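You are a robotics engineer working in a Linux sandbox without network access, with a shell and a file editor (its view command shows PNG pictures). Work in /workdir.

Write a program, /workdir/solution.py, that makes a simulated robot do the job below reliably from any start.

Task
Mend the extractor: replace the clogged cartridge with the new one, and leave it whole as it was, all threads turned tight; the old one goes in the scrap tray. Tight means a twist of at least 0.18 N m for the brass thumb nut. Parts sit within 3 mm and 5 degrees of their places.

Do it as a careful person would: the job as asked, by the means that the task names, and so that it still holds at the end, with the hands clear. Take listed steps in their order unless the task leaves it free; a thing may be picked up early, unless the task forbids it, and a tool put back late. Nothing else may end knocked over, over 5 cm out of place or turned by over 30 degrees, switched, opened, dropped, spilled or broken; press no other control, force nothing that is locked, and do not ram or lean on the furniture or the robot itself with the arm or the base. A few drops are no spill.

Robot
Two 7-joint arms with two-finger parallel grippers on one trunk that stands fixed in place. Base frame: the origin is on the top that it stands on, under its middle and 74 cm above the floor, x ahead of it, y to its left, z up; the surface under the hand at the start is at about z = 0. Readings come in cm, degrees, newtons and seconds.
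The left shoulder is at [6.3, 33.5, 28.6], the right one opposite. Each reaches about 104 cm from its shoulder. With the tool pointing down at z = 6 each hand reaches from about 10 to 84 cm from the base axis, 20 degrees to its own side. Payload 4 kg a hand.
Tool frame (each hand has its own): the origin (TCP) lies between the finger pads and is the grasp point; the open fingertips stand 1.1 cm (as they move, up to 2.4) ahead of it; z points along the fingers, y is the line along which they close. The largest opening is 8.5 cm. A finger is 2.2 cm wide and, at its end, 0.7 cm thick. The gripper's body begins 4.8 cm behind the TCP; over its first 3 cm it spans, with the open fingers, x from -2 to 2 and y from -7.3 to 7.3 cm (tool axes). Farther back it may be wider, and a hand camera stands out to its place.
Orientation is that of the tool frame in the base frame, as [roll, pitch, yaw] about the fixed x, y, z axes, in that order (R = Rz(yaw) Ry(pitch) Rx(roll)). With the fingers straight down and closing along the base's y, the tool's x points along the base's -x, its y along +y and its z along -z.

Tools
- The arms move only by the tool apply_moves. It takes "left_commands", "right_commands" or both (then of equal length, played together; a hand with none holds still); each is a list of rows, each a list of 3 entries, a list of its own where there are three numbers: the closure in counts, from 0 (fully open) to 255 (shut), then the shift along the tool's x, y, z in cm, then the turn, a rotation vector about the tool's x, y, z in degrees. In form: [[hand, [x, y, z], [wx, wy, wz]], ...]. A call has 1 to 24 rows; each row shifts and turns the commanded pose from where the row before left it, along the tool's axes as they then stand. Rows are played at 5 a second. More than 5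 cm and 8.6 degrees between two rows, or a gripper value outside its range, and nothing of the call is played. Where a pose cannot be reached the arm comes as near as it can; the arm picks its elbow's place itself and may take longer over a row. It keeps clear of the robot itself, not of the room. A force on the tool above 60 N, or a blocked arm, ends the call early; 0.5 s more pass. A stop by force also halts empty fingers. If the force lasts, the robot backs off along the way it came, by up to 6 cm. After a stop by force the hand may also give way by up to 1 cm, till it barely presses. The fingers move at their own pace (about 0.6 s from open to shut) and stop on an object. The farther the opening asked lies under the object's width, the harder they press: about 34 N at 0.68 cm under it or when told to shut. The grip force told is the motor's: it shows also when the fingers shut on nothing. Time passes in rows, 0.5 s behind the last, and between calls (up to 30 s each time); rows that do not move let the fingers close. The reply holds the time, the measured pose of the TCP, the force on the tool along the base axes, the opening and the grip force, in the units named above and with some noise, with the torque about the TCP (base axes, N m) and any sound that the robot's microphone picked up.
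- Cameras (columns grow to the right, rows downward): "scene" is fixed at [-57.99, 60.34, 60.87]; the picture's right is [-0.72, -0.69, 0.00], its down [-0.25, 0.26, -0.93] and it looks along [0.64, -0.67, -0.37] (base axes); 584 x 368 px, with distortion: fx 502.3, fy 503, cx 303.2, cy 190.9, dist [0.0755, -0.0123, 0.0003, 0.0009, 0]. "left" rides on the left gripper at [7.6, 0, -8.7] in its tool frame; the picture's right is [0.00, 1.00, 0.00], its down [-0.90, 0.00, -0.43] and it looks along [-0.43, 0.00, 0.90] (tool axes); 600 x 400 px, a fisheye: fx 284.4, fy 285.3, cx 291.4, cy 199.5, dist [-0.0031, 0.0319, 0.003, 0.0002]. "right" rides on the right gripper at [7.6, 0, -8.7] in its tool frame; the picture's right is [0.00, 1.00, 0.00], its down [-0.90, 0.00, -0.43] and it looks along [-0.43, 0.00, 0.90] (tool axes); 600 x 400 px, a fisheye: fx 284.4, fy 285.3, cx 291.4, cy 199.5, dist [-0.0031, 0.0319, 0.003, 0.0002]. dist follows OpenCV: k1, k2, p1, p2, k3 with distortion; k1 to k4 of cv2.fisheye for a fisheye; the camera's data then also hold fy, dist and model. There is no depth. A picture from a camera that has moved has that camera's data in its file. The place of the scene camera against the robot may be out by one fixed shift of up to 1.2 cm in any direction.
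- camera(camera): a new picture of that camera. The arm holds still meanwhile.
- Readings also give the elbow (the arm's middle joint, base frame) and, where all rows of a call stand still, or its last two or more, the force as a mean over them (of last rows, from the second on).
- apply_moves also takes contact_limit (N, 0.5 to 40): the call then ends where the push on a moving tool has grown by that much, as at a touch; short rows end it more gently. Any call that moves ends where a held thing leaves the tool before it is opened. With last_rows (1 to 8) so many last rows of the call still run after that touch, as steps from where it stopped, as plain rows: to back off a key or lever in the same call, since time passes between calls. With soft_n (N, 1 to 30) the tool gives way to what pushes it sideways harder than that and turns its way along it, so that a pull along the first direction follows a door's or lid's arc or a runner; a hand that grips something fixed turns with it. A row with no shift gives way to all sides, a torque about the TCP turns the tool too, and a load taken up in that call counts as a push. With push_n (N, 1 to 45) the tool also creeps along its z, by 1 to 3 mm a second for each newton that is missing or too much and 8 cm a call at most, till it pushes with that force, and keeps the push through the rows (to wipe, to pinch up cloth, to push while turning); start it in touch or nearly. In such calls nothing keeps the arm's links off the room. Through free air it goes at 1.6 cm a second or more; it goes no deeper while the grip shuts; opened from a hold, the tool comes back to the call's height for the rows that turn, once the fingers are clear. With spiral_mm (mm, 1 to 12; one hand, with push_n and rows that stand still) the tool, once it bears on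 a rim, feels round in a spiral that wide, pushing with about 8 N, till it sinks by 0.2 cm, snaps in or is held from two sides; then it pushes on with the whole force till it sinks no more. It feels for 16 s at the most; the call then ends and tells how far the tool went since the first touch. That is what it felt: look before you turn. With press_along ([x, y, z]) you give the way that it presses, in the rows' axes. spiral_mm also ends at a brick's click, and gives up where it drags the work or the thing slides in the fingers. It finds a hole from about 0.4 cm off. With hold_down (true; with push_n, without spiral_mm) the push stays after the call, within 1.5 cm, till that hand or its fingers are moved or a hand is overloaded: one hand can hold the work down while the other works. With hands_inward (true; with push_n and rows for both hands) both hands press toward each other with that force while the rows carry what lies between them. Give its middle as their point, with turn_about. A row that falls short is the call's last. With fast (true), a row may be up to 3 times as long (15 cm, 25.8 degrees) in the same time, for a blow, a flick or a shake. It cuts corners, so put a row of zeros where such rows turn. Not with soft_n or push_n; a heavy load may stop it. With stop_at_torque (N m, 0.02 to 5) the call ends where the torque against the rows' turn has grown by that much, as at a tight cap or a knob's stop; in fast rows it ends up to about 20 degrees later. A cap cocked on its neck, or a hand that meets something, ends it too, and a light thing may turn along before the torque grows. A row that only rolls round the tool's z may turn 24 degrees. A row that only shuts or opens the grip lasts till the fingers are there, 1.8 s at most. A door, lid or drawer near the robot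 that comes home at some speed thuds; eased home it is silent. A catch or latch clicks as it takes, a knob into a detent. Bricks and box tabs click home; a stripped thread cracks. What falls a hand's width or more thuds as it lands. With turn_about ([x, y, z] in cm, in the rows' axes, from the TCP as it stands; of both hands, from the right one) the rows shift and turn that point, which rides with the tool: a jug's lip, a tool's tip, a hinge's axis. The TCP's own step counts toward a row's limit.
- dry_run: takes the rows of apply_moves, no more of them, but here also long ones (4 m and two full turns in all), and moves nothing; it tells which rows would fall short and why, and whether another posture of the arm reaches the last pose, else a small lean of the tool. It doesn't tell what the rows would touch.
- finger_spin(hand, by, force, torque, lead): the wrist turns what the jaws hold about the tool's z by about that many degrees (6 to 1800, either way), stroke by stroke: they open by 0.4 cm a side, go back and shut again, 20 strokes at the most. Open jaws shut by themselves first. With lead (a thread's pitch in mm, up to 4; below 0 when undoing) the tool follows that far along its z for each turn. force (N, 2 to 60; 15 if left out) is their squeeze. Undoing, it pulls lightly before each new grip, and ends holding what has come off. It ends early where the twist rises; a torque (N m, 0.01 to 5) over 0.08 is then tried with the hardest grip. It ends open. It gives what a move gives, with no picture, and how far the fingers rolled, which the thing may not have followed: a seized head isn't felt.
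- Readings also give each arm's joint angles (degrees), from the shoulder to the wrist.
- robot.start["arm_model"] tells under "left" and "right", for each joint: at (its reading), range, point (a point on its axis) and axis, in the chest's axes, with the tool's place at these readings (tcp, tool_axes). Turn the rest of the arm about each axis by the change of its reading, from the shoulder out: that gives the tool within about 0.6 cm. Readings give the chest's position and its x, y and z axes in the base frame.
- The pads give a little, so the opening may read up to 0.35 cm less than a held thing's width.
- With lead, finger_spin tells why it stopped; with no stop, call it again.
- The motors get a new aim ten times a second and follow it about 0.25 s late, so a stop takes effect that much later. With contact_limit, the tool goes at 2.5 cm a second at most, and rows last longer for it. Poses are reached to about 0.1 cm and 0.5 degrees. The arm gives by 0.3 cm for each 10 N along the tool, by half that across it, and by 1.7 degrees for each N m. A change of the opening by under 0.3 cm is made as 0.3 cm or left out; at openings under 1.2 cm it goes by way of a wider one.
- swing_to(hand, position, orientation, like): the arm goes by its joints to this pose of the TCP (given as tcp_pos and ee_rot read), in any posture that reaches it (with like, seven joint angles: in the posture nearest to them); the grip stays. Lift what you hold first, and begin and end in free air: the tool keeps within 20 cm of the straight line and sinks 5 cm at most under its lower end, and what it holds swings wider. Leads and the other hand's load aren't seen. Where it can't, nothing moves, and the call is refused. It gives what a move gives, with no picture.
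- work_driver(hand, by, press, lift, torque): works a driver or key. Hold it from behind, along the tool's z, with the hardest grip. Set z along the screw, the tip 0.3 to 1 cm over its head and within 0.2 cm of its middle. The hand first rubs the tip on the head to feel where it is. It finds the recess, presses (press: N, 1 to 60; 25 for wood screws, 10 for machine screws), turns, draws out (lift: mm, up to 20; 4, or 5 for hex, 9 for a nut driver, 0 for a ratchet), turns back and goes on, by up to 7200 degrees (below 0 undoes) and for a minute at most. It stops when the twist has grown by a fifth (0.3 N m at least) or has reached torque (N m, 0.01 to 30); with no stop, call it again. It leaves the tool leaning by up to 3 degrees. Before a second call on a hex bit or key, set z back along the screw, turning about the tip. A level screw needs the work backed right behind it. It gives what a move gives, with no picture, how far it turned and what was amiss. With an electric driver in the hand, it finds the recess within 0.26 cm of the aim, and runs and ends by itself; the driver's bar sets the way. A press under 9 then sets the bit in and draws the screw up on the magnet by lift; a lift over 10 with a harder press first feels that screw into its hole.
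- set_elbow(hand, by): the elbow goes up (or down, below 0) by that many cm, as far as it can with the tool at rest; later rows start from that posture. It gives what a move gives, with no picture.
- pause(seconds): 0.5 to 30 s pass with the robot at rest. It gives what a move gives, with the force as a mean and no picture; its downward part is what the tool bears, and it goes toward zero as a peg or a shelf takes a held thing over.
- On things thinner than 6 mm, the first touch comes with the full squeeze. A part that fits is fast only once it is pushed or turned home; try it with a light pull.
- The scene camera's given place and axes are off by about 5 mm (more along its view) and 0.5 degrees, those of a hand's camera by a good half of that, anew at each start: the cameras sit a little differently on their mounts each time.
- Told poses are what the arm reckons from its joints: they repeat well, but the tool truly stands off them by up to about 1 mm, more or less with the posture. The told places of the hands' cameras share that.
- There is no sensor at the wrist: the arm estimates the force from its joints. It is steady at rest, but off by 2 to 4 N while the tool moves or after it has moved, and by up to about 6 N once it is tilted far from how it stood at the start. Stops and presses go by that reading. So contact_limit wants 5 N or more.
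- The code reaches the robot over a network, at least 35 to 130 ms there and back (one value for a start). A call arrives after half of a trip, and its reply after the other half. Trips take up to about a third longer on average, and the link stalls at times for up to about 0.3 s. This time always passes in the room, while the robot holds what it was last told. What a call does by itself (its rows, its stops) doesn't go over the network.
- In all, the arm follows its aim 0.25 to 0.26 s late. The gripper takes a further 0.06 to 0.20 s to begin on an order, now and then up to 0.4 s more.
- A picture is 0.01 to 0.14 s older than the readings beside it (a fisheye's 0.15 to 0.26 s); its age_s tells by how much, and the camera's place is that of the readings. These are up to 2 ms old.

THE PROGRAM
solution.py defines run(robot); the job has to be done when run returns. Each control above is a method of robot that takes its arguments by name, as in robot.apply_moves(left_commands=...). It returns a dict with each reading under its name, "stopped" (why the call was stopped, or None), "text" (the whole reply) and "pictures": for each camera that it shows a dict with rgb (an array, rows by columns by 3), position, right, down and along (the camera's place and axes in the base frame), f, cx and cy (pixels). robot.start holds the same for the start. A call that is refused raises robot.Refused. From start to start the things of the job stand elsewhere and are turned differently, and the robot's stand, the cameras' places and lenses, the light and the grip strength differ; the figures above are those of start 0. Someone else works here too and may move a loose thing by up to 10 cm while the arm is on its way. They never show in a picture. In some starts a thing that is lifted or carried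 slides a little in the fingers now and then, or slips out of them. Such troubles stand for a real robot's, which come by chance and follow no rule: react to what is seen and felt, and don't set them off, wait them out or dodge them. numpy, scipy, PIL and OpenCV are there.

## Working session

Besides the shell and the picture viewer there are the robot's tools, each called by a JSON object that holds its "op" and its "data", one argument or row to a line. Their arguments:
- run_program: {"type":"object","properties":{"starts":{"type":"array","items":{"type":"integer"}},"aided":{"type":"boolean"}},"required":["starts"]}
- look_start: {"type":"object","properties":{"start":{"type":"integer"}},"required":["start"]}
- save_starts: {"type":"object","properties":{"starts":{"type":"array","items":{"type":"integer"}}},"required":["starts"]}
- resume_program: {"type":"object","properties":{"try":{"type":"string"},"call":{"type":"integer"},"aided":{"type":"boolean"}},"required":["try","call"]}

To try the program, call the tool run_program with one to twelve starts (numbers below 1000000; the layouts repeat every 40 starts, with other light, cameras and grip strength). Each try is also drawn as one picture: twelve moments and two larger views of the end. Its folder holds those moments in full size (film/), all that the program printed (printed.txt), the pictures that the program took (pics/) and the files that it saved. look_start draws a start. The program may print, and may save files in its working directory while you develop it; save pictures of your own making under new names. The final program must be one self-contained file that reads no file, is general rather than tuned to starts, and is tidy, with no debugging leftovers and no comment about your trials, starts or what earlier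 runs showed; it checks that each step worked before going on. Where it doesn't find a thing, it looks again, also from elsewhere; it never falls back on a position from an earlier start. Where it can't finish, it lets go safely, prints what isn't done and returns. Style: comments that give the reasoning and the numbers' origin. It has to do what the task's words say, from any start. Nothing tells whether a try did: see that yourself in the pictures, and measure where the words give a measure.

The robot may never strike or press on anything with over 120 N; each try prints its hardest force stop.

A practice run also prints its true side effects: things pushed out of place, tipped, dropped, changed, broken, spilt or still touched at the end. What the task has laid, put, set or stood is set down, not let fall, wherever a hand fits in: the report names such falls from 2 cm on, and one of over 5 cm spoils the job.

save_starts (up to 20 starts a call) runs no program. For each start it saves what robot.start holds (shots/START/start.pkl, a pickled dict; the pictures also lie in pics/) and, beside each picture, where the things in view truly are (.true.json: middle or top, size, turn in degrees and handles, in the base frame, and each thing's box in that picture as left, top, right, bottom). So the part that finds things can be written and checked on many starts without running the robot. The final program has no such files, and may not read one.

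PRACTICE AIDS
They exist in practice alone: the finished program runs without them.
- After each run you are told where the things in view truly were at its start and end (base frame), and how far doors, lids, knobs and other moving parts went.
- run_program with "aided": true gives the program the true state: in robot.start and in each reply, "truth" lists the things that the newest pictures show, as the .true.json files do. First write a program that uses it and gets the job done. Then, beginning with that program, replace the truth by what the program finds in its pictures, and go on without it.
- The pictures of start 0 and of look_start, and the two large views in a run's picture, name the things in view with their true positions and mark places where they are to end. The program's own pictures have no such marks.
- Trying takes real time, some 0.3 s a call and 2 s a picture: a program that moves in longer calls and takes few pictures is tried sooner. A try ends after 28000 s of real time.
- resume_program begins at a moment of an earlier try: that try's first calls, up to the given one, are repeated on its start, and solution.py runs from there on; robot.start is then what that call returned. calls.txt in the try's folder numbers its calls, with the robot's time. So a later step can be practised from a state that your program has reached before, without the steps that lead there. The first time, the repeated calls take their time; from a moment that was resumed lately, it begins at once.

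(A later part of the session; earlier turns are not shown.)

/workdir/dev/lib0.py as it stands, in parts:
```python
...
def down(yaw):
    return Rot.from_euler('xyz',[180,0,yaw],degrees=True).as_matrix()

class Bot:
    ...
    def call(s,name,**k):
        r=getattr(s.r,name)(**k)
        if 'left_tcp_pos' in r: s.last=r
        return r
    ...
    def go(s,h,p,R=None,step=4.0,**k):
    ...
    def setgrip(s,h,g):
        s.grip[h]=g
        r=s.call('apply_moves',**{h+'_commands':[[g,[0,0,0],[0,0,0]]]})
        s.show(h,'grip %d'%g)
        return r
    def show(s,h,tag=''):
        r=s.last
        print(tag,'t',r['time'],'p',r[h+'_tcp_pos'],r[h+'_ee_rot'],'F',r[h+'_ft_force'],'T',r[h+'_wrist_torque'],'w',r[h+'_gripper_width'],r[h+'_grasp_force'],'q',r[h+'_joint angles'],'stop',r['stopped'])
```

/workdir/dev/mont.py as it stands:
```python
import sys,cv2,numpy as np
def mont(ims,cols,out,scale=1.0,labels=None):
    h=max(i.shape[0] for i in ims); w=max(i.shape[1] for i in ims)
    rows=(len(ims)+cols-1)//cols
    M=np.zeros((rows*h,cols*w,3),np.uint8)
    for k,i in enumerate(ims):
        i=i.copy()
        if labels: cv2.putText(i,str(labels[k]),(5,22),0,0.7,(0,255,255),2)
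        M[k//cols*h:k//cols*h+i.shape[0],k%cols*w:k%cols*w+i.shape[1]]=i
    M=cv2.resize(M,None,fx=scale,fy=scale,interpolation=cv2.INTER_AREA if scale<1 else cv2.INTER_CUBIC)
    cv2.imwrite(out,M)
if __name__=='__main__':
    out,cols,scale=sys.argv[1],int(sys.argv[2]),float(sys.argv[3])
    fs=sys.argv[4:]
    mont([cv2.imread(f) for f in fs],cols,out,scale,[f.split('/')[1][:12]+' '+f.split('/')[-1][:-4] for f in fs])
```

{"op": "run_program", "data": {
  "starts": [0],
  "aided": true
}}

```text
start 0: the program ran to its end; ended at 25 s after 22 calls; force stops 0; side effects: none; picture: runs/004_start0/film.png
truly, at the start (base frame, cm): new cartridge middle [7.0, -15.8, 1.5], turned 147.0 degrees; blue prefilter middle [30.0, -25.0, 4.5], turned -90.0 degrees; black grille middle [30.0, -25.0, 6.9], turned -90.0 degrees; brass thumb nut middle [30.0, -15.8, 7.0], turned -90.0 degrees; brass thumb nut middle [30.0, -34.2, 7.0], turned -90.0 degrees; scrap tray top [25.4, -60.1, 0.4], turned -51.0 degrees; red paint jar middle [50.0, 11.0, 5.1], turned -74.0 degrees; orange paint jar middle [68.0, 8.0, 5.1], turned -110.0 degrees; leaflet middle [63.6, -26.8, 13.3], turned -94.0 degrees; scrap tray middle [25.4, -60.1, 1.5], turned -51.0 degrees; blue paint jar middle [68.0, -56.0, 5.1], turned -106.0 degrees; dried pour middle [63.0, 30.0, 0.9], turned -95.0 degrees
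truly, at the end (base frame, cm): new cartridge middle [7.0, -15.8, 1.5], turned 147.0 degrees; blue prefilter middle [30.0, -25.0, 4.5], turned -90.0 degrees; black grille middle [30.0, -25.0, 6.9], turned -90.0 degrees; brass thumb nut middle [30.0, -15.8, 7.0], turned -90.0 degrees; brass thumb nut middle [30.0, -34.2, 7.0], turned -90.0 degrees; scrap tray top [25.4, -60.1, 0.4], turned -51.0 degrees; red paint jar middle [50.0, 11.0, 5.1], turned -74.0 degrees; orange paint jar middle [68.0, 8.0, 5.1], turned -110.0 degrees; leaflet middle [63.6, -26.8, 13.3], turned -94.0 degrees; dried pour middle [63.0, 30.0, 0.9], turned -95.0 degrees
pped', 'text', 'time', 'left_tcp_pos', 'left_ee_rot', 'left_ft_force', 'left_wrist_torque', 'left_gripper_width', 'left_grasp_force', 'left_joint angles', 'left_elbow', 'right_tcp_pos', 'right_ee_rot', 'right_ft_force', 'right_wrist_torque', 'right_gripper_width', 'right_grasp_force', 'right_joint angles', 'right_elbow', "right joints allow a turn about the tool's z of", 'chest position', 'chest axes', 'truth', 'pictures'] []
taken
['stopped', 'text', 'taken', 'truth', 'pictures']
go [ 30 -25  18] t 5.1 p [30.03, -25.04, 17.99] [179.9, -0.2, 179.9] F [-0.1, 0.5, 0.4] T [-0.26, -0.1, 0.13] w 8.52 0.1 q [86.7, 43.1, 110.7, 131.6, -42.0, 72.5, -134.1] stop None
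go [ 30 -25  12] t 6.3 p [30.0, -24.93, 11.98] [-180.0, -0.2, 179.9] F [0.8, 0.5, -0.4] T [-0.15, 0.07, -0.07] w 8.52 0.1 q [79.6, 46.6, 98.9, 137.8, -52.7, 64.4, -127.1] stop None
go [ 30.  -34.2  12. ] t 7.7 p [29.98, -34.24, 12.03] [179.7, 0.0, 180.0] F [0.6, 1.9, -0.3] T [-0.46, 0.23, 0.02] w 8.52 0.1 q [59.8, 39.7, 96.0, 140.0, -49.4, 57.2, -109.5] stop None
go [ 30.  -34.2  12. ] t 11.0 p [30.1, -34.23, 12.1] [-179.8, 0.5, 89.8] F [-0.4, -0.6, -0.8] T [-0.09, -0.07, 0.04] w 8.52 0.0 q [51.3, 71.4, 120.2, 139.5, -55.1, 93.4, -175.8] stop None
go [ 40 -27  25] t 14.2 p [39.87, -26.98, 24.98] [-179.9, 35.1, -179.7] F [0.5, 0.6, -1.4] T [-0.27, -0.2, -0.16] w 8.52 0.1 q [86.1, 56.1, 138.0, 140.1, -67.2, 76.4, -106.6] stop None
go [ 52 -18  22] t 15.8 p [52.06, -18.01, 22.07] [-179.8, 34.9, -179.9] F [0.2, 0.6, -0.8] T [-0.14, -0.35, 0.03] w 8.52 0.0 q [80.2, 69.4, 116.7, 122.8, -84.7, 76.7, -128.9] stop None
go [ 51 -36  22] t 17.6 p [50.91, -36.09, 21.89] [179.1, 35.2, 179.6] F [1.9, 1.2, -0.9] T [-0.21, 0.18, 0.0] w 8.52 0.0 q [53.3, 55.4, 111.9, 130.7, -86.0, 79.3, -92.7] stop None
go [ 30 -25  25] t 19.6 p [30.05, -24.91, 25.0] [-179.7, 0.4, 179.7] F [1.8, 0.7, -0.5] T [-0.05, 0.4, 0.17] w 8.52 0.0 q [79.1, 58.3, 131.6, 122.6, -40.6, 100.6, -119.3] stop None
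go [ 22 -30  13] t 20.8 p [26.7, -27.0, 19.99] [180.0, 16.4, 180.0] F [-0.1, -0.5, -1.1] T [-0.1, -0.17, 0.07] w 8.52 0.1 q [88.0, 58.9, 148.5, 144.9, -42.4, 85.6, -104.8] stop None
go [ 30 -25  25] t 22.2 p [29.99, -24.98, 24.98] [-179.4, 0.1, 179.8] F [0.3, -0.1, -1.3] T [-0.02, 0.06, -0.14] w 8.52 0.0 q [78.9, 58.4, 131.5, 122.5, -40.4, 100.6, -119.2] stop None
go [ 17 -17  25] t 25.2 p [16.95, -17.0, 25.13] [179.8, 0.2, -179.9] F [1.5, -1.1, -0.6] T [0.2, 0.13, 0.16] w 8.52 0.0 q [133.0, 46.0, 136.9, 129.4, -29.8, 87.8, -164.8] stop None
```

```bash
cd /workdir; ls runs/004_start0 runs/004_start0/pics; cat runs/004_start0/calls.txt; sed -n 2,30p runs/004_start0/printed.txt | cut -c1-600; python3 dev/mont.py dev/m1.png 3 1 runs/004_start0/pics/0*_right.png
```

```text
runs/004_start0:
calls.txt
film
film.png
pics
printed.txt
solution.py

runs/004_start0/pics:
000_left.json
000_left.png
000_right.json
000_right.png
000_scene.json
000_scene.png
002_right.json
002_right.png
005_right.json
005_right.png
007_right.json
007_right.png
009_right.json
009_right.png
012_right.json
012_right.png
014_right.json
014_right.png
016_right.json
016_right.png
019_right.json
019_right.png
022_right.json
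022_right.png
026_right.json
026_right.png
1 3.7 s apply_moves
2 3.8 s camera
3 5.1 s apply_moves
4 5.3 s camera
5 6.3 s apply_moves
6 6.5 s camera
7 7.7 s apply_moves
8 7.9 s camera
9 11.0 s apply_moves
10 11.1 s camera
11 14.2 s apply_moves
12 14.3 s camera
13 15.8 s apply_moves
14 15.9 s camera
15 17.6 s apply_moves
16 17.7 s camera
17 19.6 s apply_moves
18 20.8 s apply_moves
19 20.9 s camera
20 22.2 s apply_moves
21 25.2 s apply_moves
22 25.3 s camera
go [ 30 -25  30] t 3.7 p [30.01, -24.93, 29.97] [-179.8, 0.1, 179.9] F [0.3, 1.3, -0.6] T [-0.22, -0.17, -0.11] w 8.52 0.1 q [95.6, 39.6, 127.1, 115.4, -30.5, 90.8, -141.7] stop None
time: 3.7
left_tcp_pos: [54.24, -1.53, 31.31]
left_ee_rot: [180.0, 0.0, 179.8]
left_ft_force: [0.0, 0.1, -0.5]
left_wrist_torque: [-0.03, -0.05, 0.09]
left_gripper_width: 8.52
left_grasp_force: 0.1
left_joint angles: [32.4, 42.1, -8.4, 43.9, 5.6, 94.3, 141.9]
left_elbow: [30.1, 18.39, 59.89]
right_tcp_pos: [30.01, -24.93, 29.97]
right_ee_rot: [-179.8, 0.1, 179.9]
right_ft_force: [0.3, 1.3, -0.6]
right_wrist_torque: [-0.22, -0.17, -0.11]
right_gripper_width: 8.52
right_grasp_force: 0.1
right_joint angles: [95.6, 39.6, 127.1, 115.4, -30.5, 90.8, -141.7]
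right_elbow: [4.88, -5.8, 60.71]
right joints allow a turn about the tool's z of: [60.0, -360.0]
chest position: [0.02, -0.01, 28.58]
chest axes: [[1.0, 0.0, 0.0], [0.0, 1.0, 0.0], [0.0, 0.0, 1.0]]
['stopped', 'text', 'time', 'left_tcp_pos', 'left_ee_rot', 'left_ft_force', 'left_wrist_torque', 'left_gripper_width', 'left_grasp_force', 'left_joint angles', 'left_elbow', 'right_tcp_pos', 'right_ee_rot', 'right_ft_force', 'right_wrist_torque', 'right_gripper_width', 'right_grasp_force', 'right_joint angles', 'right_elbow', "right joints allow a turn about the tool's z of", 'chest position', 'chest axes', 'truth', 'pictures'] []
taken
['stopped', 'text', 'taken', 'truth', 'pictures']
go [ 30 -25  18] t 5.1 p [30.03, -25.04, 17.99] [179.9, -0.2, 179.9] F [-0.1, 0.5, 0.4] T [-0.26, -0.1, 0.13] w 8.52 0.1 q [86.7, 43.1, 110.7, 131.6, -42.0, 72.5, -134.1] stop None
go [ 30 -25  12] t 6.3 p [30.0, -24.93, 11.98] [-180.0, -0.2, 179.9] F [0.8, 0.5, -0.4] T [-0.15, 0.07, -0.07] w 8.52 0.1 q [79.6, 46.6, 98.9, 137.8, -52.7, 64.4, -127.1] stop None
go [ 30.  -34.2  12. ] t 7.7 p [29.98, -34.24, 12.03] [179.7, 0.0, 180.0] F [0.6, 1.9, -0.3] T [-0.46, 0.23, 0.02] w 8.52 0.1 q [59.8, 39.7, 96.0, 140.0, -49.4, 57.2, -109.5] stop None
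go [ 30.  -34.2  12. ] t 11.0 p [30.1, -34.23, 12.1] [-179.8, 0.5, 89.8] F [-0.4, -0.6, -0.8] T [-0.09, -0.07, 0.04] w 8.52 0.0 q [51.3, 71.4, 120.2, 139.5, -55.1, 93.4, -175.8] stop None
go [ 40 -27  25] t 14.2 p [39.87, -26.98, 24.98] [-179.9, 35.1, -179.7] F [0.5, 0.6, -1.4] T [-0.27, -0.2, -0.16] w 8.52 0.1 q [86.1, 56.1, 138.0, 140.1, -67.2, 76.4, -106.6] stop None
```

View /workdir/dev/m1.png

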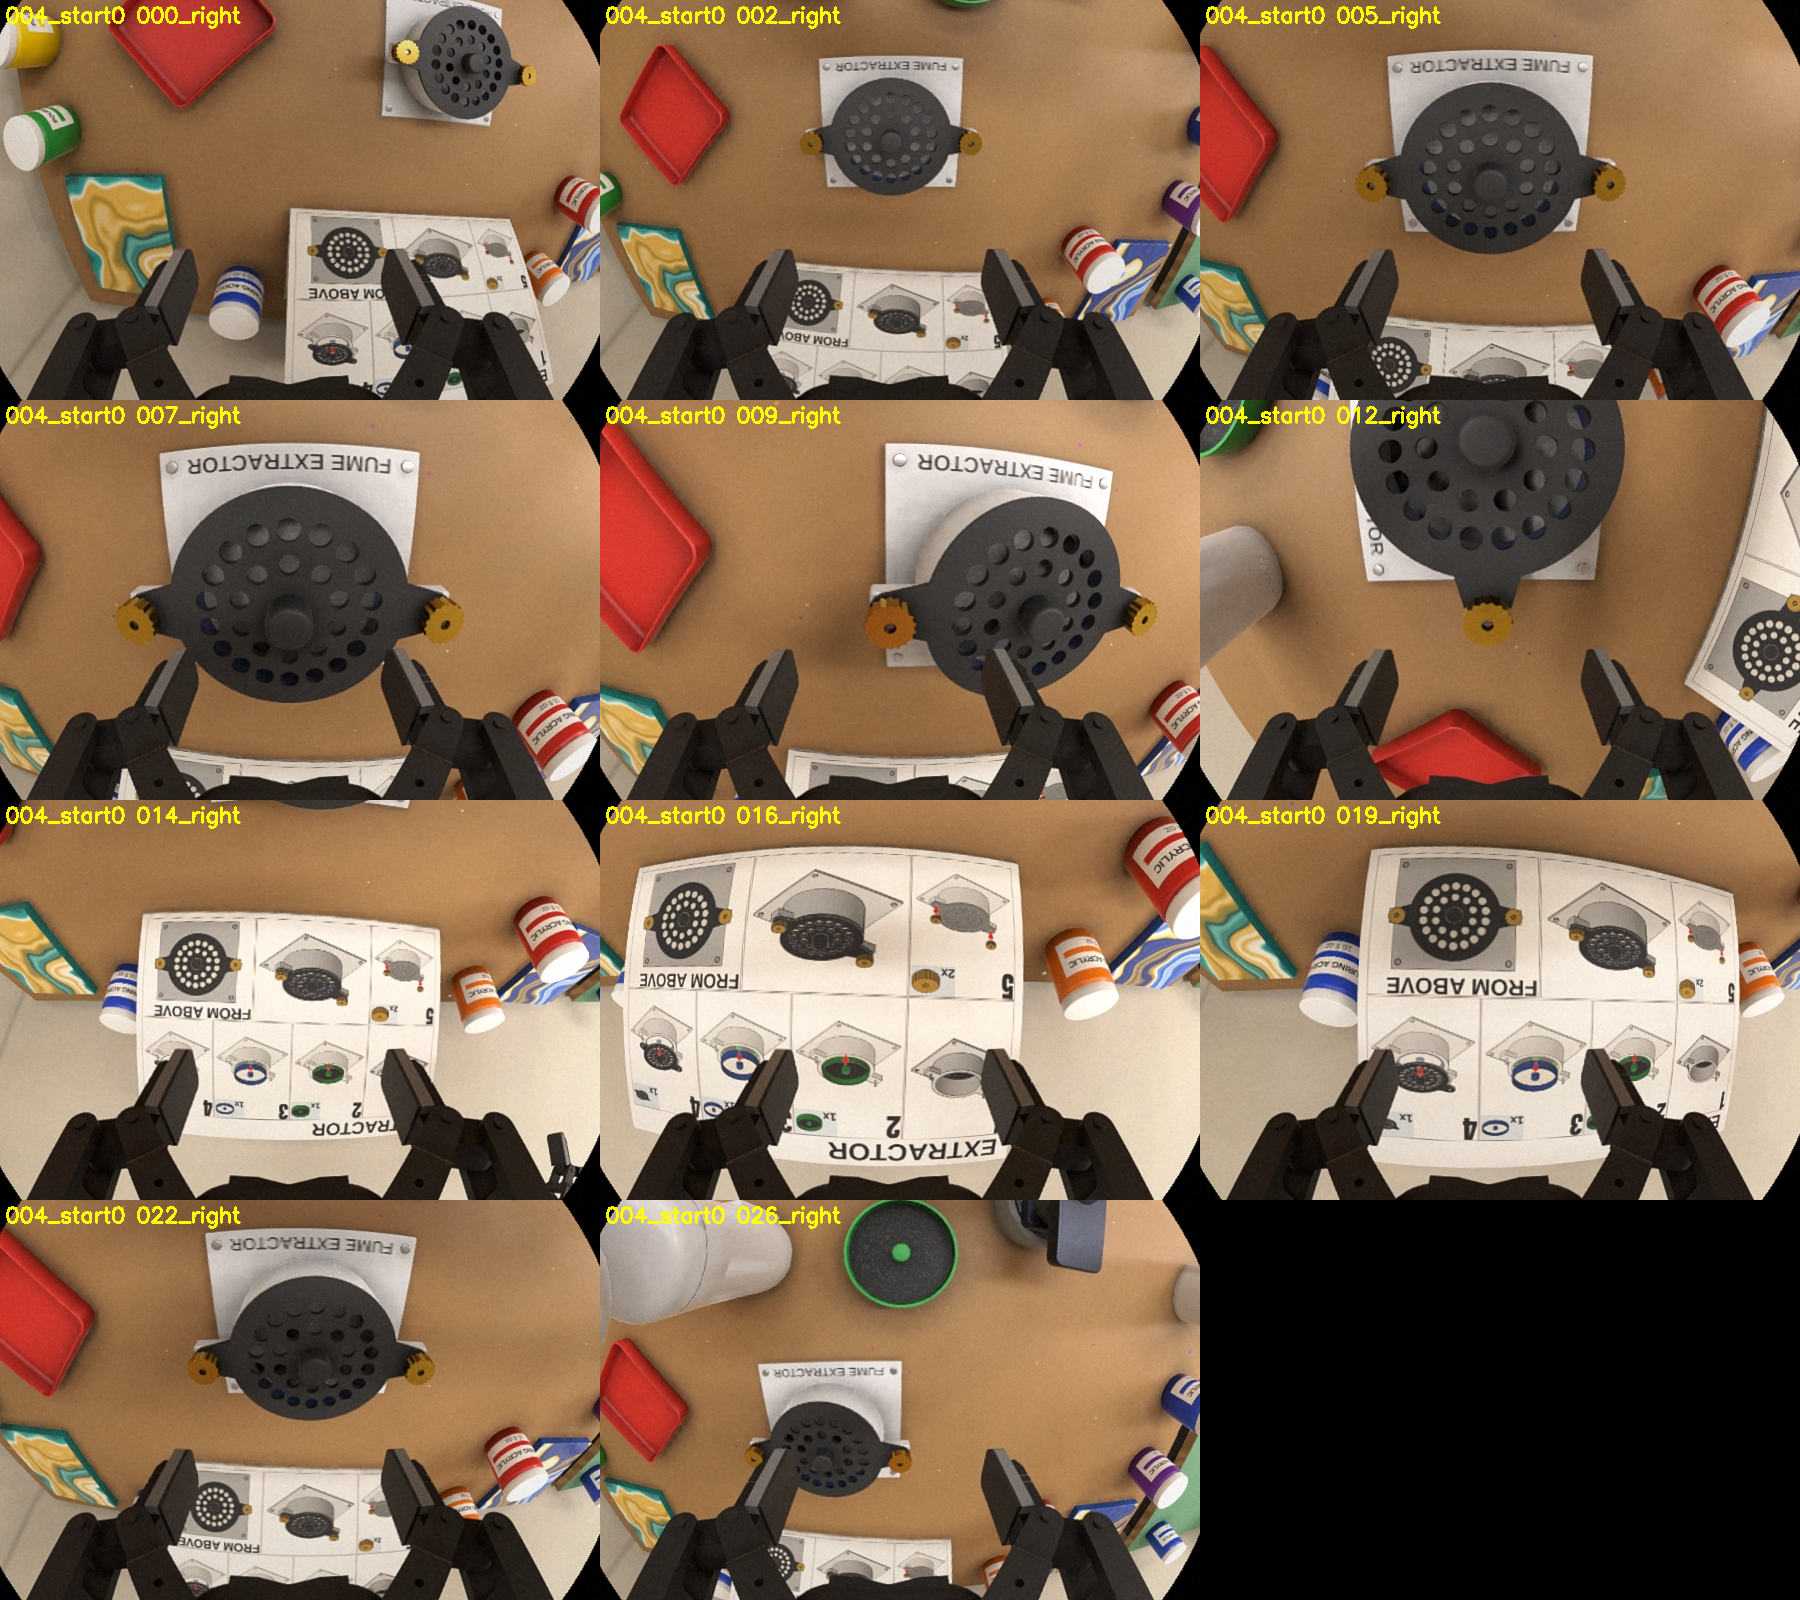

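```bash
cd /workdir; cat > dev/e2.py <<'E'
def tr(r,names=('nut','grille','prefilter','cartridge')):
    for t in r.get('truth',[]):
        if any(n in t['name'] for n in names): print('    T',{k:v for k,v in t.items() if k!='box'})
def run(robot):
    b=Bot(robot)
    h='right'
    b.go(h,[42,-45,8],down(180))
    for g in [0,60,120,150,170,200,230,255]:
        b.setgrip(h,g)
        b.go(h,[42,-45,3.2],down(180))
        b.go(h,[42,-45,0.2],down(180),step=0.2,contact_limit=6)
        b.call('pause',seconds=0.5); b.show(h,'  rest')
        b.go(h,[42,-45,4],down(180))
    b.setgrip(h,130)
    b.go(h,[42,-45,14],down(180))
    b.go(h,[30,-34.2,14],down(180))
    b.go(h,[30,-34.2,8.9],down(180))
    tr(b.call('camera',camera=h))
    r=b.call('finger_spin',hand=h,by=-360,lead=-1.0,force=30); print(r['text']); 
    tr(b.call('camera',camera=h))
    r=b.call('finger_spin',hand=h,by=-720,lead=-1.0); print(r['text']); 
    tr(b.call('camera',camera=h))
    r=b.call('finger_spin',hand=h,by=-720,lead=-1.0); print(r['text']); 
    tr(b.call('camera',camera=h))
E
cat dev/lib0.py dev/e2.py > solution.py
```

```text
(no output)
```

{"op": "run_program", "data": {
  "starts": [0],
  "aided": true
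}}

```text
start 0: the program ran to its end; ended at 216 s after 52 calls; force stops 0; side effects: none; picture: runs/005_start0/film.png
truly, at the start (base frame, cm): new cartridge middle [7.0, -15.8, 1.5], turned 147.0 degrees; blue prefilter middle [30.0, -25.0, 4.5], turned -90.0 degrees; black grille middle [30.0, -25.0, 6.9], turned -90.0 degrees; brass thumb nut middle [30.0, -15.8, 7.0], turned -90.0 degrees; brass thumb nut middle [30.0, -34.2, 7.0], turned -90.0 degrees; scrap tray top [25.4, -60.1, 0.4], turned -51.0 degrees; red paint jar middle [50.0, 11.0, 5.1], turned -74.0 degrees; orange paint jar middle [68.0, 8.0, 5.1], turned -110.0 degrees; leaflet middle [63.6, -26.8, 13.3], turned -94.0 degrees; scrap tray middle [25.4, -60.1, 1.5], turned -51.0 degrees; blue paint jar middle [68.0, -56.0, 5.1], turned -106.0 degrees; dried pour middle [63.0, 30.0, 0.9], turned -95.0 degrees
truly, at the end (base frame, cm): new cartridge middle [7.0, -15.8, 1.5], turned 147.0 degrees; blue prefilter middle [30.0, -25.0, 4.5], turned -90.0 degrees; black grille middle [30.0, -25.0, 6.9], turned -90.0 degrees; brass thumb nut middle [30.0, -15.8, 7.0], turned -90.0 degrees; brass thumb nut middle [30.0, -34.2, 7.5], turned -92.0 degrees; scrap tray top [25.4, -60.1, 0.4], turned -51.0 degrees; scrap tray middle [25.4, -60.1, 1.5], turned -51.0 degrees; red paint jar middle [50.0, 11.0, 5.1], turned -74.0 degrees; orange paint jar middle [68.0, 8.0, 5.1], turned -110.0 degrees; leaflet middle [63.6, -26.8, 13.3], turned -94.0 degrees; blue paint jar middle [68.0, -56.0, 5.1], turned -106.0 degrees; dried pour middle [63.0, 30.0, 0.9], turned -95.0 degrees
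 0.12, -0.01]
right_gripper_width: 4.05
right_grasp_force: 0.1
right_joint angles: [-56.2, 49.1, -85.0, 138.9, 63.1, 58.0, 107.3]
right_elbow: [22.5, -59.7, 56.6]
chest position: [0.02, -0.01, 28.58]
chest axes: [[1.0, 0.0, 0.0], [0.0, 1.0, 0.0], [0.0, 0.0, 1.0]]
fingers rolled: -720.0
strokes: 5
    T {'name': 'new cartridge', 'centre': [7.0, -15.8, 1.5], 'size': [12.0, 12.0, 3.0], 'yaw': 147.0, 'tilt': 0, 'foot_top_z': [0.0, 3.0]}
    T {'name': 'blue prefilter', 'centre': [30.0, -25.0, 4.5], 'size': [12.0, 12.0, 2.2], 'yaw': -90.0, 'tilt': 0, 'foot_top_z': [3.4, 5.6]}
    T {'name': 'black grille', 'centre': [30.0, -25.0, 6.9], 'size': [21.0, 14.4, 2.3], 'yaw': -90.0, 'tilt': 0, 'foot_top_z': [5.7, 8.0]}
    T {'name': 'brass thumb nut', 'centre': [30.0, -15.8, 7.0], 'size': [2.7, 2.7, 1.5], 'yaw': -90.0, 'tilt': 0, 'foot_top_z': [6.2, 7.7]}
    T {'name': 'brass thumb nut', 'centre': [30.0, -34.2, 7.3], 'size': [2.7, 2.7, 1.5], 'yaw': -91.0, 'tilt': 0, 'foot_top_z': [6.5, 8.0]}
time: 215.7
left_tcp_pos: [54.25, -1.53, 31.35]
left_ee_rot: [180.0, 0.0, 179.8]
left_ft_force: [0.1, 0.1, 0.1]
left_mean force: [0.01, 0.04, 0.22]
left_wrist_torque: [-0.05, -0.12, 0.02]
left_gripper_width: 8.52
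left_grasp_force: 0.1
left_joint angles: [32.3, 42.1, -8.6, 43.9, 5.8, 94.3, 141.9]
left_elbow: [30.09, 18.41, 59.91]
right_tcp_pos: [29.93, -34.22, 9.51]
right_ee_rot: [-179.3, 0.2, -179.9]
right_ft_force: [0.5, -0.1, -0.2]
right_mean force: [0.79, -0.08, -0.34]
right_wrist_torque: [-0.08, 0.06, -0.12]
right_gripper_width: 4.05
right_grasp_force: 0.1
right_joint angles: [-56.4, 48.8, -85.8, 139.2, 63.0, 58.3, 106.8]
right_elbow: [22.4, -59.61, 56.81]
chest position: [0.02, -0.01, 28.58]
chest axes: [[1.0, 0.0, 0.0], [0.0, 1.0, 0.0], [0.0, 0.0, 1.0]]
fingers rolled: -720.0
strokes: 5
    T {'name': 'new cartridge', 'centre': [7.0, -15.8, 1.5], 'size': [12.0, 12.0, 3.0], 'yaw': 147.0, 'tilt': 0, 'foot_top_z': [0.0, 3.0]}
    T {'name': 'blue prefilter', 'centre': [30.0, -25.0, 4.5], 'size': [12.0, 12.0, 2.2], 'yaw': -90.0, 'tilt': 0, 'foot_top_z': [3.4, 5.6]}
    T {'name': 'black grille', 'centre': [30.0, -25.0, 6.9], 'size': [21.0, 14.4, 2.3], 'yaw': -90.0, 'tilt': 0, 'foot_top_z': [5.7, 8.0]}
    T {'name': 'brass thumb nut', 'centre': [30.0, -15.8, 7.0], 'size': [2.7, 2.7, 1.5], 'yaw': -90.0, 'tilt': 0, 'foot_top_z': [6.2, 7.7]}
    T {'name': 'brass thumb nut', 'centre': [30.0, -34.2, 7.5], 'size': [2.7, 2.7, 1.5], 'yaw': -92.0, 'tilt': 0, 'foot_top_z': [6.7, 8.2]}
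```

```bash
cd /workdir; d=$(ls -d runs/* | tail -1); grep -v "^left_\|^chest" $d/printed.txt | cut -c1-330; python3 dev/mont.py dev/m1.png 3 1 $d/pics/0*_right.png
```

```text
go [ 42 -45   8] t 1.8 p [42.0, -44.99, 8.02] [180.0, -0.2, 179.9] F [0.5, 0.1, -0.1] T [-0.09, -0.17, 0.0] w 8.52 0.1 q [4.6, 31.9, 32.1, 118.0, -27.3, 37.6, -134.3] stop None
grip 0 t 2.7 p [41.99, -44.99, 8.0] [180.0, -0.1, 179.9] F [0.3, 0.6, -0.7] T [-0.19, -0.18, 0.09] w 8.52 0.1 q [4.5, 31.9, 32.0, 118.1, -27.5, 37.4, -134.1] stop None
go [ 42.  -45.    3.2] t 3.8 p [42.03, -44.99, 3.16] [180.0, -0.2, 179.9] F [0.2, 2.2, -0.6] T [-0.33, -0.06, 0.04] w 8.52 0.2 q [0.4, 38.0, 26.6, 119.7, -33.5, 29.9, -129.0] stop None
go [ 42.  -45.    0.2] t 7.1 p [42.11, -44.94, 1.07] [179.9, -0.1, 179.9] F [1.1, 0.4, -0.1] T [-0.21, 0.18, -0.01] w 8.52 0.4 q [-1.6, 40.6, 23.8, 120.0, -36.2, 26.5, -126.7] stop stopped in row 13 (right hand): the force on the tool changed by as much as was asked; the commanded pose now lies on the row's line, as far along as
  rest t 8.2 p [42.11, -44.94, 1.07] [179.9, -0.1, 179.9] F [1.0, 0.5, -0.4] T [-0.21, 0.15, -0.02] w 8.52 0.1 q [-1.6, 40.6, 23.8, 120.0, -36.2, 26.5, -126.7] stop None
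go [ 42 -45   4] t 9.1 p [41.92, -44.97, 3.99] [-179.8, 0.4, -179.7] F [0.6, 0.9, -0.3] T [-0.17, 0.01, -0.07] w 8.52 0.1 q [1.2, 36.6, 27.6, 120.3, -33.3, 30.2, -128.6] stop None
grip 60 t 10.2 p [41.92, -44.99, 3.97] [-179.8, 0.3, -179.7] F [0.3, 0.3, -0.8] T [-0.14, 0.04, -0.01] w 6.51 0.0 q [1.2, 36.6, 27.7, 120.2, -33.2, 30.3, -128.7] stop None
go [ 42.  -45.    3.2] t 11.0 p [41.98, -44.99, 3.16] [179.8, 0.0, 179.8] F [0.6, -0.5, -0.5] T [-0.02, -0.06, 0.07] w 6.51 0.0 q [0.4, 37.9, 26.8, 119.9, -34.3, 29.8, -128.3] stop None
go [ 42.  -45.    0.2] t 13.7 p [42.05, -45.02, 1.74] [179.9, 0.0, 179.8] F [-0.1, 0.7, 0.1] T [-0.19, 0.0, 0.05] w 6.51 0.4 q [-0.9, 39.8, 25.0, 120.1, -36.1, 27.6, -126.7] stop stopped in row 10 (right hand): the force on the tool changed by as much as was asked; the commanded pose now lies on the row's line, as far along as t
  rest t 14.9 p [42.05, -45.02, 1.74] [179.9, 0.0, 179.8] F [-0.6, 0.3, -0.3] T [-0.12, -0.04, 0.06] w 6.51 0.2 q [-0.9, 39.8, 25.0, 120.1, -36.1, 27.5, -126.6] stop None
go [ 42 -45   4] t 15.7 p [41.95, -44.99, 4.02] [179.9, 0.1, -179.7] F [0.0, 0.5, -0.9] T [-0.02, -0.23, -0.05] w 6.51 0.0 q [1.3, 36.9, 28.1, 119.8, -33.4, 31.1, -128.4] stop None
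grip 120 t 16.8 p [41.98, -45.0, 4.04] [179.9, 0.1, -179.7] F [0.3, 0.2, -0.9] T [0.01, -0.18, -0.08] w 4.53 0.0 q [1.3, 36.8, 28.1, 119.7, -33.4, 31.1, -128.4] stop None
go [ 42.  -45.    3.2] t 17.6 p [42.03, -44.98, 3.15] [-179.7, -0.2, 179.8] F [1.1, -0.1, -0.5] T [-0.04, 0.09, 0.08] w 4.53 0.0 q [1.4, 38.2, 27.7, 119.7, -34.3, 30.0, -128.6] stop None
go [ 42.  -45.    0.2] t 19.9 p [42.0, -45.0, 2.15] [179.9, 0.1, 179.9] F [1.3, 0.7, 0.5] T [-0.24, 0.21, 0.19] w 4.53 0.0 q [-0.3, 39.3, 25.9, 120.2, -35.9, 28.2, -126.7] stop stopped in row 8 (right hand): the force on the tool changed by as much as was asked; the commanded pose now lies on the row's line, as far along as the 
  rest t 21.0 p [42.0, -44.99, 2.16] [179.9, 0.1, 179.9] F [1.2, 0.5, -0.1] T [-0.21, 0.19, 0.18] w 4.53 0.2 q [-0.3, 39.2, 25.8, 120.2, -36.0, 28.2, -126.7] stop None
go [ 42 -45   4] t 21.9 p [42.0, -45.0, 4.0] [179.9, 0.2, 179.9] F [0.1, 1.0, -0.9] T [-0.1, 0.14, -0.07] w 4.53 0.1 q [1.5, 36.9, 28.4, 119.9, -33.9, 31.0, -128.4] stop None
grip 150 t 22.9 p [41.98, -45.03, 3.98] [-179.8, -0.1, -179.8] F [1.0, 1.1, -2.3] T [-0.22, 0.09, 0.09] w 3.51 0.0 q [2.0, 37.1, 28.7, 119.6, -33.5, 31.3, -128.6] stop None
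go [ 42.  -45.    3.2] t 23.8 p [41.9, -45.04, 3.2] [179.9, 0.0, 179.7] F [-0.7, -1.5, 1.1] T [0.09, -0.06, -0.01] w 3.51 0.1 q [0.8, 37.9, 27.5, 120.1, -34.9, 30.0, -127.6] stop None
go [ 42.  -45.    0.2] t 26.0 p [42.09, -44.99, 2.3] [-180.0, -0.1, 179.9] F [1.8, -0.4, 0.5] T [-0.05, 0.18, 0.2] w 3.51 0.0 q [0.2, 39.3, 26.5, 119.9, -35.9, 28.8, -126.8] stop stopped in row 8 (right hand): the force on the tool changed by as much as was asked; the commanded pose now lies on the row's line, as far along as th
  rest t 27.2 p [42.09, -44.98, 2.3] [179.9, 0.0, 179.9] F [1.9, -0.4, 0.2] T [-0.07, 0.2, 0.2] w 3.51 0.1 q [0.2, 39.2, 26.5, 119.9, -35.9, 28.8, -126.8] stop None
go [ 42 -45   4] t 28.0 p [41.98, -44.93, 3.99] [179.9, 0.0, 179.9] F [0.3, 0.9, -1.0] T [-0.27, -0.13, 0.06] w 3.51 0.1 q [1.9, 37.0, 28.8, 119.8, -34.1, 31.3, -128.3] stop None
grip 170 t 29.1 p [41.96, -44.96, 4.0] [179.9, 0.0, -179.6] F [1.2, 0.6, -1.0] T [-0.23, 0.06, -0.11] w 2.85 0.0 q [1.8, 37.0, 28.7, 119.8, -33.9, 31.3, -127.9] stop None
go [ 42.  -45.    3.2] t 29.9 p [41.99, -45.12, 3.19] [-180.0, 0.0, 179.9] F [0.4, 0.8, 0.7] T [-0.24, 0.19, 0.05] w 2.85 0.1 q [1.0, 38.1, 27.8, 119.8, -35.0, 30.2, -127.3] stop None
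go [ 42.  -45.    0.2] t 32.0 p [42.01, -45.08, 2.35] [-180.0, 0.0, 179.9] F [0.7, 0.9, -0.2] T [-0.34, 0.18, 0.03] w 2.85 0.1 q [0.3, 39.2, 26.7, 120.0, -36.2, 28.9, -126.4] stop stopped in row 7 (right hand): the force on the tool changed by as much as was asked; the commanded pose now lies on the row's line, as far along as t
  rest t 33.1 p [42.0, -45.07, 2.35] [179.9, 0.0, 179.9] F [0.6, 0.7, -0.7] T [-0.33, 0.18, 0.03] w 2.79 0.0 q [0.2, 39.1, 26.7, 120.1, -36.2, 28.8, -126.3] stop None
go [ 42 -45   4] t 34.0 p [41.99, -44.89, 3.97] [179.9, 0.1, 179.9] F [0.8, 0.2, -1.5] T [-0.19, 0.12, -0.16] w 2.85 0.1 q [2.1, 37.1, 29.0, 119.8, -34.4, 31.3, -128.1] stop None
grip 200 t 35.1 p [42.0, -44.9, 3.96] [179.9, 0.0, 179.9] F [0.5, 0.4, -1.7] T [-0.26, 0.04, -0.08] w 1.83 0.1 q [2.1, 37.1, 29.0, 119.8, -34.3, 31.4, -128.1] stop None
go [ 42.  -45.    3.2] t 35.9 p [42.03, -45.1, 3.26] [-179.7, -0.2, -180.0] F [0.8, 0.9, 0.9] T [-0.17, 0.1, 0.02] w 1.83 0.0 q [1.9, 38.2, 28.6, 119.6, -34.8, 30.5, -127.8] stop None
go [ 42.  -45.    0.2] t 38.0 p [42.0, -45.03, 2.4] [-179.7, -0.3, -180.0] F [0.8, 0.1, 1.0] T [-0.06, 0.06, 0.09] w 1.8 0.0 q [1.2, 39.3, 27.5, 119.9, -36.0, 29.2, -126.8] stop stopped in row 7 (right hand): the force on the tool changed by as much as was asked; the commanded pose now lies on the row's line, as far along as the
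  rest t 39.2 p [42.01, -45.02, 2.4] [-179.7, -0.3, -180.0] F [0.5, 0.1, 0.3] T [-0.09, 0.02, 0.08] w 1.8 0.1 q [1.2, 39.3, 27.5, 119.9, -36.0, 29.2, -126.8] stop None
go [ 42 -45   4] t 40.1 p [42.02, -44.96, 3.98] [-180.0, 0.2, -179.9] F [0.1, 0.4, -2.1] T [-0.26, 0.02, -0.09] w 1.83 0.0 q [2.1, 37.0, 29.1, 119.9, -34.6, 31.3, -127.5] stop None
grip 230 t 41.1 p [41.94, -45.01, 4.0] [179.9, 0.3, -179.9] F [-0.3, 0.6, -0.6] T [-0.18, 0.0, -0.13] w 0.84 0.0 q [1.9, 36.9, 29.0, 120.0, -34.7, 31.2, -127.3] stop None
go [ 42.  -45.    3.2] t 42.1 p [41.99, -45.01, 3.15] [179.9, 0.2, 180.0] F [0.6, -0.1, 0.5] T [-0.13, -0.09, 0.05] w 0.84 0.1 q [1.1, 38.1, 28.0, 120.1, -35.8, 30.0, -126.5] stop None
go [ 42.  -45.    0.2] t 44.1 p [42.06, -44.99, 2.41] [179.9, 0.2, -179.9] F [0.4, 0.1, 1.3] T [-0.09, -0.01, 0.14] w 0.84 0.1 q [0.5, 39.1, 27.0, 120.1, -36.8, 28.9, -125.7] stop stopped in row 7 (right hand): the force on the tool changed by as much as was asked; the commanded pose now lies on the row's line, as far along as t
  rest t 45.3 p [42.08, -44.99, 2.41] [179.9, 0.2, -179.9] F [0.5, -0.1, 0.5] T [-0.09, -0.03, 0.13] w 0.84 0.1 q [0.5, 39.1, 27.0, 120.2, -36.8, 28.8, -125.6] stop None
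go [ 42 -45   4] t 46.1 p [41.93, -45.01, 3.96] [-179.8, -0.1, -180.0] F [1.2, 1.4, -1.2] T [-0.47, 0.07, -0.17] w 0.84 0.1 q [2.8, 37.2, 29.8, 119.8, -34.6, 31.5, -127.8] stop None
grip 255 t 47.2 p [41.92, -44.96, 3.97] [-179.8, -0.1, -179.9] F [1.5, 0.4, -1.1] T [-0.18, 0.1, -0.24] w 0.0 27.6 q [2.9, 37.2, 29.8, 119.9, -34.6, 31.5, -127.8] stop None
go [ 42.  -45.    3.2] t 48.0 p [42.04, -45.05, 3.21] [-179.7, -0.1, -180.0] F [0.4, -0.4, -0.1] T [0.06, 0.09, 0.06] w 0.0 27.6 q [2.1, 38.3, 28.9, 119.8, -35.6, 30.4, -127.0] stop None
go [ 42.  -45.    0.2] t 50.2 p [42.0, -45.05, 2.39] [179.9, 0.2, 179.6] F [0.5, 1.0, -0.1] T [-0.1, 0.07, 0.13] w 0.0 27.4 q [0.6, 39.1, 27.3, 120.3, -37.3, 28.9, -125.6] stop stopped in row 7 (right hand): the force on the tool changed by as much as was asked; the commanded pose now lies on the row's line, as far along as the 
  rest t 51.3 p [42.03, -45.06, 2.39] [179.9, 0.3, 179.6] F [1.1, 0.9, -0.6] T [-0.14, 0.08, 0.14] w 0.0 27.0 q [0.6, 39.1, 27.2, 120.3, -37.3, 28.8, -125.5] stop None
go [ 42 -45   4] t 52.2 p [42.05, -44.97, 3.98] [179.9, -0.4, -179.9] F [0.3, 0.2, -1.6] T [-0.18, 0.07, 0.05] w 0.0 26.6 q [2.8, 37.5, 30.1, 119.3, -34.6, 32.4, -127.7] stop None
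grip 130 t 53.5 p [42.05, -44.95, 3.95] [179.9, -0.4, -179.9] F [0.3, 0.4, -1.2] T [-0.17, 0.07, 0.05] w 4.17 0.1 q [2.8, 37.6, 30.1, 119.2, -34.6, 32.4, -127.7] stop None
go [ 42 -45  14] t 54.7 p [41.94, -44.97, 14.08] [180.0, 0.1, -180.0] F [0.1, 0.3, 0.8] T [0.08, 0.09, -0.04] w 4.17 0.0 q [11.8, 25.7, 41.3, 114.7, -22.8, 47.7, -137.7] stop None
go [ 30.  -34.2  14. ] t 56.4 p [30.02, -34.24, 13.96] [-179.8, 0.1, -179.9] F [0.7, 0.7, -1.7] T [-0.17, 0.09, -0.01] w 4.17 0.1 q [37.8, 8.6, 46.3, 137.6, -10.1, 36.8, -163.7] stop None
go [ 30.  -34.2   8.9] t 57.4 p [30.01, -34.19, 8.87] [-179.9, -0.2, -179.9] F [0.6, 0.0, -0.3] T [-0.04, 0.11, 0.13] w 4.17 0.1 q [27.2, 18.8, 37.6, 141.8, -26.6, 25.7, -146.8] stop None
    T {'name': 'new cartridge', 'centre': [7.0, -15.8, 1.5], 'size': [12.0, 12.0, 3.0], 'yaw': 147.0, 'tilt': 0, 'foot_top_z': [0.0, 3.0]}
    T {'name': 'blue prefilter', 'centre': [30.0, -25.0, 4.5], 'size': [12.0, 12.0, 2.2], 'yaw': -90.0, 'tilt': 0, 'foot_top_z': [3.4, 5.6]}
    T {'name': 'black grille', 'centre': [30.0, -25.0, 6.9], 'size': [21.0, 14.4, 2.3], 'yaw': -90.0, 'tilt': 0, 'foot_top_z': [5.7, 8.0]}
    T {'name': 'brass thumb nut', 'centre': [30.0, -15.8, 7.0], 'size': [2.7, 2.7, 1.5], 'yaw': -90.0, 'tilt': 0, 'foot_top_z': [6.2, 7.7]}
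    T {'name': 'brass thumb nut', 'centre': [30.0, -34.2, 7.0], 'size': [2.7, 2.7, 1.5], 'yaw': -90.0, 'tilt': 0, 'foot_top_z': [6.2, 7.7]}
time: 85.4
right_tcp_pos: [29.91, -34.19, 8.95]
right_ee_rot: [-180.0, 0.3, 0.0]
right_ft_force: [0.2, 1.0, -0.6]
right_mean force: [0.04, 0.99, -0.66]
right_wrist_torque: [-0.43, 0.03, 0.04]
right_gripper_width: 4.05
right_grasp_force: 0.2
right_joint angles: [-11.2, 17.0, -9.8, 140.5, 7.2, 23.2, -4.7]
right_elbow: [17.9, -35.9, 68.81]
fingers rolled: -360.0
strokes: 3
    T {'name': 'new cartridge', 'centre': [7.0, -15.8, 1.5], 'size': [12.0, 12.0, 3.0], 'yaw': 147.0, 'tilt': 0, 'foot_top_z': [0.0, 3.0]}
    T {'name': 'blue prefilter', 'centre': [30.0, -25.0, 4.5], 'size': [12.0, 12.0, 2.2], 'yaw': -90.0, 'tilt': 0, 'foot_top_z': [3.4, 5.6]}
    T {'name': 'black grille', 'centre': [30.0, -25.0, 6.9], 'size': [21.0, 14.4, 2.3], 'yaw': -90.0, 'tilt': 0, 'foot_top_z': [5.7, 8.0]}
    T {'name': 'brass thumb nut', 'centre': [30.0, -15.8, 7.0], 'size': [2.7, 2.7, 1.5], 'yaw': -90.0, 'tilt': 0, 'foot_top_z': [6.2, 7.7]}
    T {'name': 'brass thumb nut', 'centre': [30.0, -34.2, 7.1], 'size': [2.7, 2.7, 1.5], 'yaw': -90.0, 'tilt': 0, 'foot_top_z': [6.3, 7.8]}
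time: 146.2
right_tcp_pos: [29.96, -34.21, 9.22]
right_ee_rot: [-179.6, -0.3, -179.8]
right_ft_force: [1.7, 1.1, -0.3]
right_mean force: [1.61, 1.11, -0.28]
right_wrist_torque: [-0.19, 0.12, -0.01]
right_gripper_width: 4.05
right_grasp_force: 0.1
right_joint angles: [-56.2, 49.1, -85.0, 138.9, 63.1, 58.0, 107.3]
right_elbow: [22.5, -59.7, 56.6]
fingers rolled: -720.0
strokes: 5
    T {'name': 'new cartridge', 'centre': [7.0, -15.8, 1.5], 'size': [12.0, 12.0, 3.0], 'yaw': 147.0, 'tilt': 0, 'foot_top_z': [0.0, 3.0]}
    T {'name': 'blue prefilter', 'centre': [30.0, -25.0, 4.5], 'size': [12.0, 12.0, 2.2], 'yaw': -90.0, 'tilt': 0, 'foot_top_z': [3.4, 5.6]}
    T {'name': 'black grille', 'centre': [30.0, -25.0, 6.9], 'size': [21.0, 14.4, 2.3], 'yaw': -90.0, 'tilt': 0, 'foot_top_z': [5.7, 8.0]}
    T {'name': 'brass thumb nut', 'centre': [30.0, -15.8, 7.0], 'size': [2.7, 2.7, 1.5], 'yaw': -90.0, 'tilt': 0, 'foot_top_z': [6.2, 7.7]}
    T {'name': 'brass thumb nut', 'centre': [30.0, -34.2, 7.3], 'size': [2.7, 2.7, 1.5], 'yaw': -91.0, 'tilt': 0, 'foot_top_z': [6.5, 8.0]}
time: 215.7
right_tcp_pos: [29.93, -34.22, 9.51]
right_ee_rot: [-179.3, 0.2, -179.9]
right_ft_force: [0.5, -0.1, -0.2]
right_mean force: [0.79, -0.08, -0.34]
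right_wrist_torque: [-0.08, 0.06, -0.12]
right_gripper_width: 4.05
right_grasp_force: 0.1
right_joint angles: [-56.4, 48.8, -85.8, 139.2, 63.0, 58.3, 106.8]
right_elbow: [22.4, -59.61, 56.81]
fingers rolled: -720.0
strokes: 5
    T {'name': 'new cartridge', 'centre': [7.0, -15.8, 1.5], 'size': [12.0, 12.0, 3.0], 'yaw': 147.0, 'tilt': 0, 'foot_top_z': [0.0, 3.0]}
    T {'name': 'blue prefilter', 'centre': [30.0, -25.0, 4.5], 'size': [12.0, 12.0, 2.2], 'yaw': -90.0, 'tilt': 0, 'foot_top_z': [3.4, 5.6]}
    T {'name': 'black grille', 'centre': [30.0, -25.0, 6.9], 'size': [21.0, 14.4, 2.3], 'yaw': -90.0, 'tilt': 0, 'foot_top_z': [5.7, 8.0]}
    T {'name': 'brass thumb nut', 'centre': [30.0, -15.8, 7.0], 'size': [2.7, 2.7, 1.5], 'yaw': -90.0, 'tilt': 0, 'foot_top_z': [6.2, 7.7]}
    T {'name': 'brass thumb nut', 'centre': [30.0, -34.2, 7.5], 'size': [2.7, 2.7, 1.5], 'yaw': -92.0, 'tilt': 0, 'foot_top_z': [6.7, 8.2]}
```

```bash
cd /workdir; cat >> dev/lib0.py <<'E'
def tr(r,names=('nut','grille','prefilter','cartridge')):
    print('    T',' | '.join('%s %s y%s t%s'%(t['name'],t.get('centre'),t.get('yaw'),t.get('tilt')) for t in r.get('truth',[]) if any(n in t['name'] for n in names)))
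def extra(r):
    return [l for l in r['text'].split('\n') if not l.startswith(('left_','right_','chest','time'))]
E
cat > dev/e3.py <<'E'
def run(robot):
    b=Bot(robot)
    h='right'
    for i in range(5):
        r=b.call('finger_spin',hand=h,by=-720,lead=-1.0); b.show(h); print(extra(r))
        tr(b.call('camera',camera=h))
        if r[h+'_grasp_force']>3: break
E
cat dev/lib0.py dev/e3.py > solution.py
```

```text
(no output)
```

{"op": "resume_program", "data": {
  "try": "runs/005_start0",
  "call": 52,
  "aided": true
}}

```text
start 0: the program ran to its end; ended at 253 s after 2 calls; force stops 0; side effects: grille nut1 is still touched; picture: runs/006_start0/film.png
truly, at the start (base frame, cm): new cartridge middle [7.0, -15.8, 1.5], turned 147.0 degrees; blue prefilter middle [30.0, -25.0, 4.5], turned -90.0 degrees; black grille middle [30.0, -25.0, 6.9], turned -90.0 degrees; brass thumb nut middle [30.0, -15.8, 7.0], turned -90.0 degrees; brass thumb nut middle [30.0, -34.2, 7.0], turned -90.0 degrees; scrap tray top [25.4, -60.1, 0.4], turned -51.0 degrees; red paint jar middle [50.0, 11.0, 5.1], turned -74.0 degrees; orange paint jar middle [68.0, 8.0, 5.1], turned -110.0 degrees; leaflet middle [63.6, -26.8, 13.3], turned -94.0 degrees; scrap tray middle [25.4, -60.1, 1.5], turned -51.0 degrees; blue paint jar middle [68.0, -56.0, 5.1], turned -106.0 degrees; dried pour middle [63.0, 30.0, 0.9], turned -95.0 degrees
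truly, at the end (base frame, cm): new cartridge middle [7.0, -15.8, 1.5], turned 147.0 degrees; blue prefilter middle [30.0, -25.0, 4.5], turned -90.0 degrees; black grille middle [30.0, -25.0, 6.9], turned -90.0 degrees; brass thumb nut middle [30.0, -15.8, 7.0], turned -90.0 degrees; brass thumb nut middle [29.9, -34.2, 7.6], turned -13.0 degrees; scrap tray middle [25.4, -60.1, 1.5], turned -51.0 degrees; red paint jar middle [50.0, 11.0, 5.1], turned -74.0 degrees; orange paint jar middle [68.0, 8.0, 5.1], turned -110.0 degrees; leaflet middle [63.6, -26.8, 13.3], turned -94.0 degrees; blue paint jar middle [68.0, -56.0, 5.1], turned -106.0 degrees; dried pour middle [63.0, 30.0, 0.9], turned -95.0 degrees
 t 252.7 p [29.91, -34.17, 10.2] [-179.3, -0.5, -99.6] F [-0.2, 1.4, -1.1] T [-0.4, -0.18, -0.14] w 2.64 34.1 q [-54.4, 65.4, -101.8, 139.1, 65.9, 79.4, 175.4] stop it has come off its thread and is still held
['fingers rolled: -440.0', 'strokes: 3', 'stopped: it has come off its thread and is still held']
    T new cartridge [7.0, -15.8, 1.5] y147.0 t0 | blue prefilter [30.0, -25.0, 4.5] y-90.0 t0 | black grille [30.0, -25.0, 6.9] y-90.0 t0 | brass thumb nut [30.0, -15.8, 7.0] y-90.0 t0 | brass thumb nut [29.9, -34.2, 7.6] y-13.0 t0
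```

```bash
cd /workdir; d=$(ls -d runs/* | tail -1); python3 dev/mont.py dev/m1.png 3 1 $d/pics/0*_right.png
```

```text
(no output)
```

```bash
cd /workdir; python3 dev/mont.py dev/m1.png 2 1.4 runs/005_start0/pics/*_right.png runs/006_start0/pics/*_right.png; ls runs/006_start0/pics runs/006_start0/film
```

```text
runs/006_start0/film:
00_0s.png
01_7s.png
02_20s.png
03_26s.png
04_32s.png
05_38s.png
06_50s.png
07_56s.png
08_85s.png
09_146s.png
10_253s.png
11_253s.png

runs/006_start0/pics:
065_right.json
065_right.png
068_right.json
068_right.png
```

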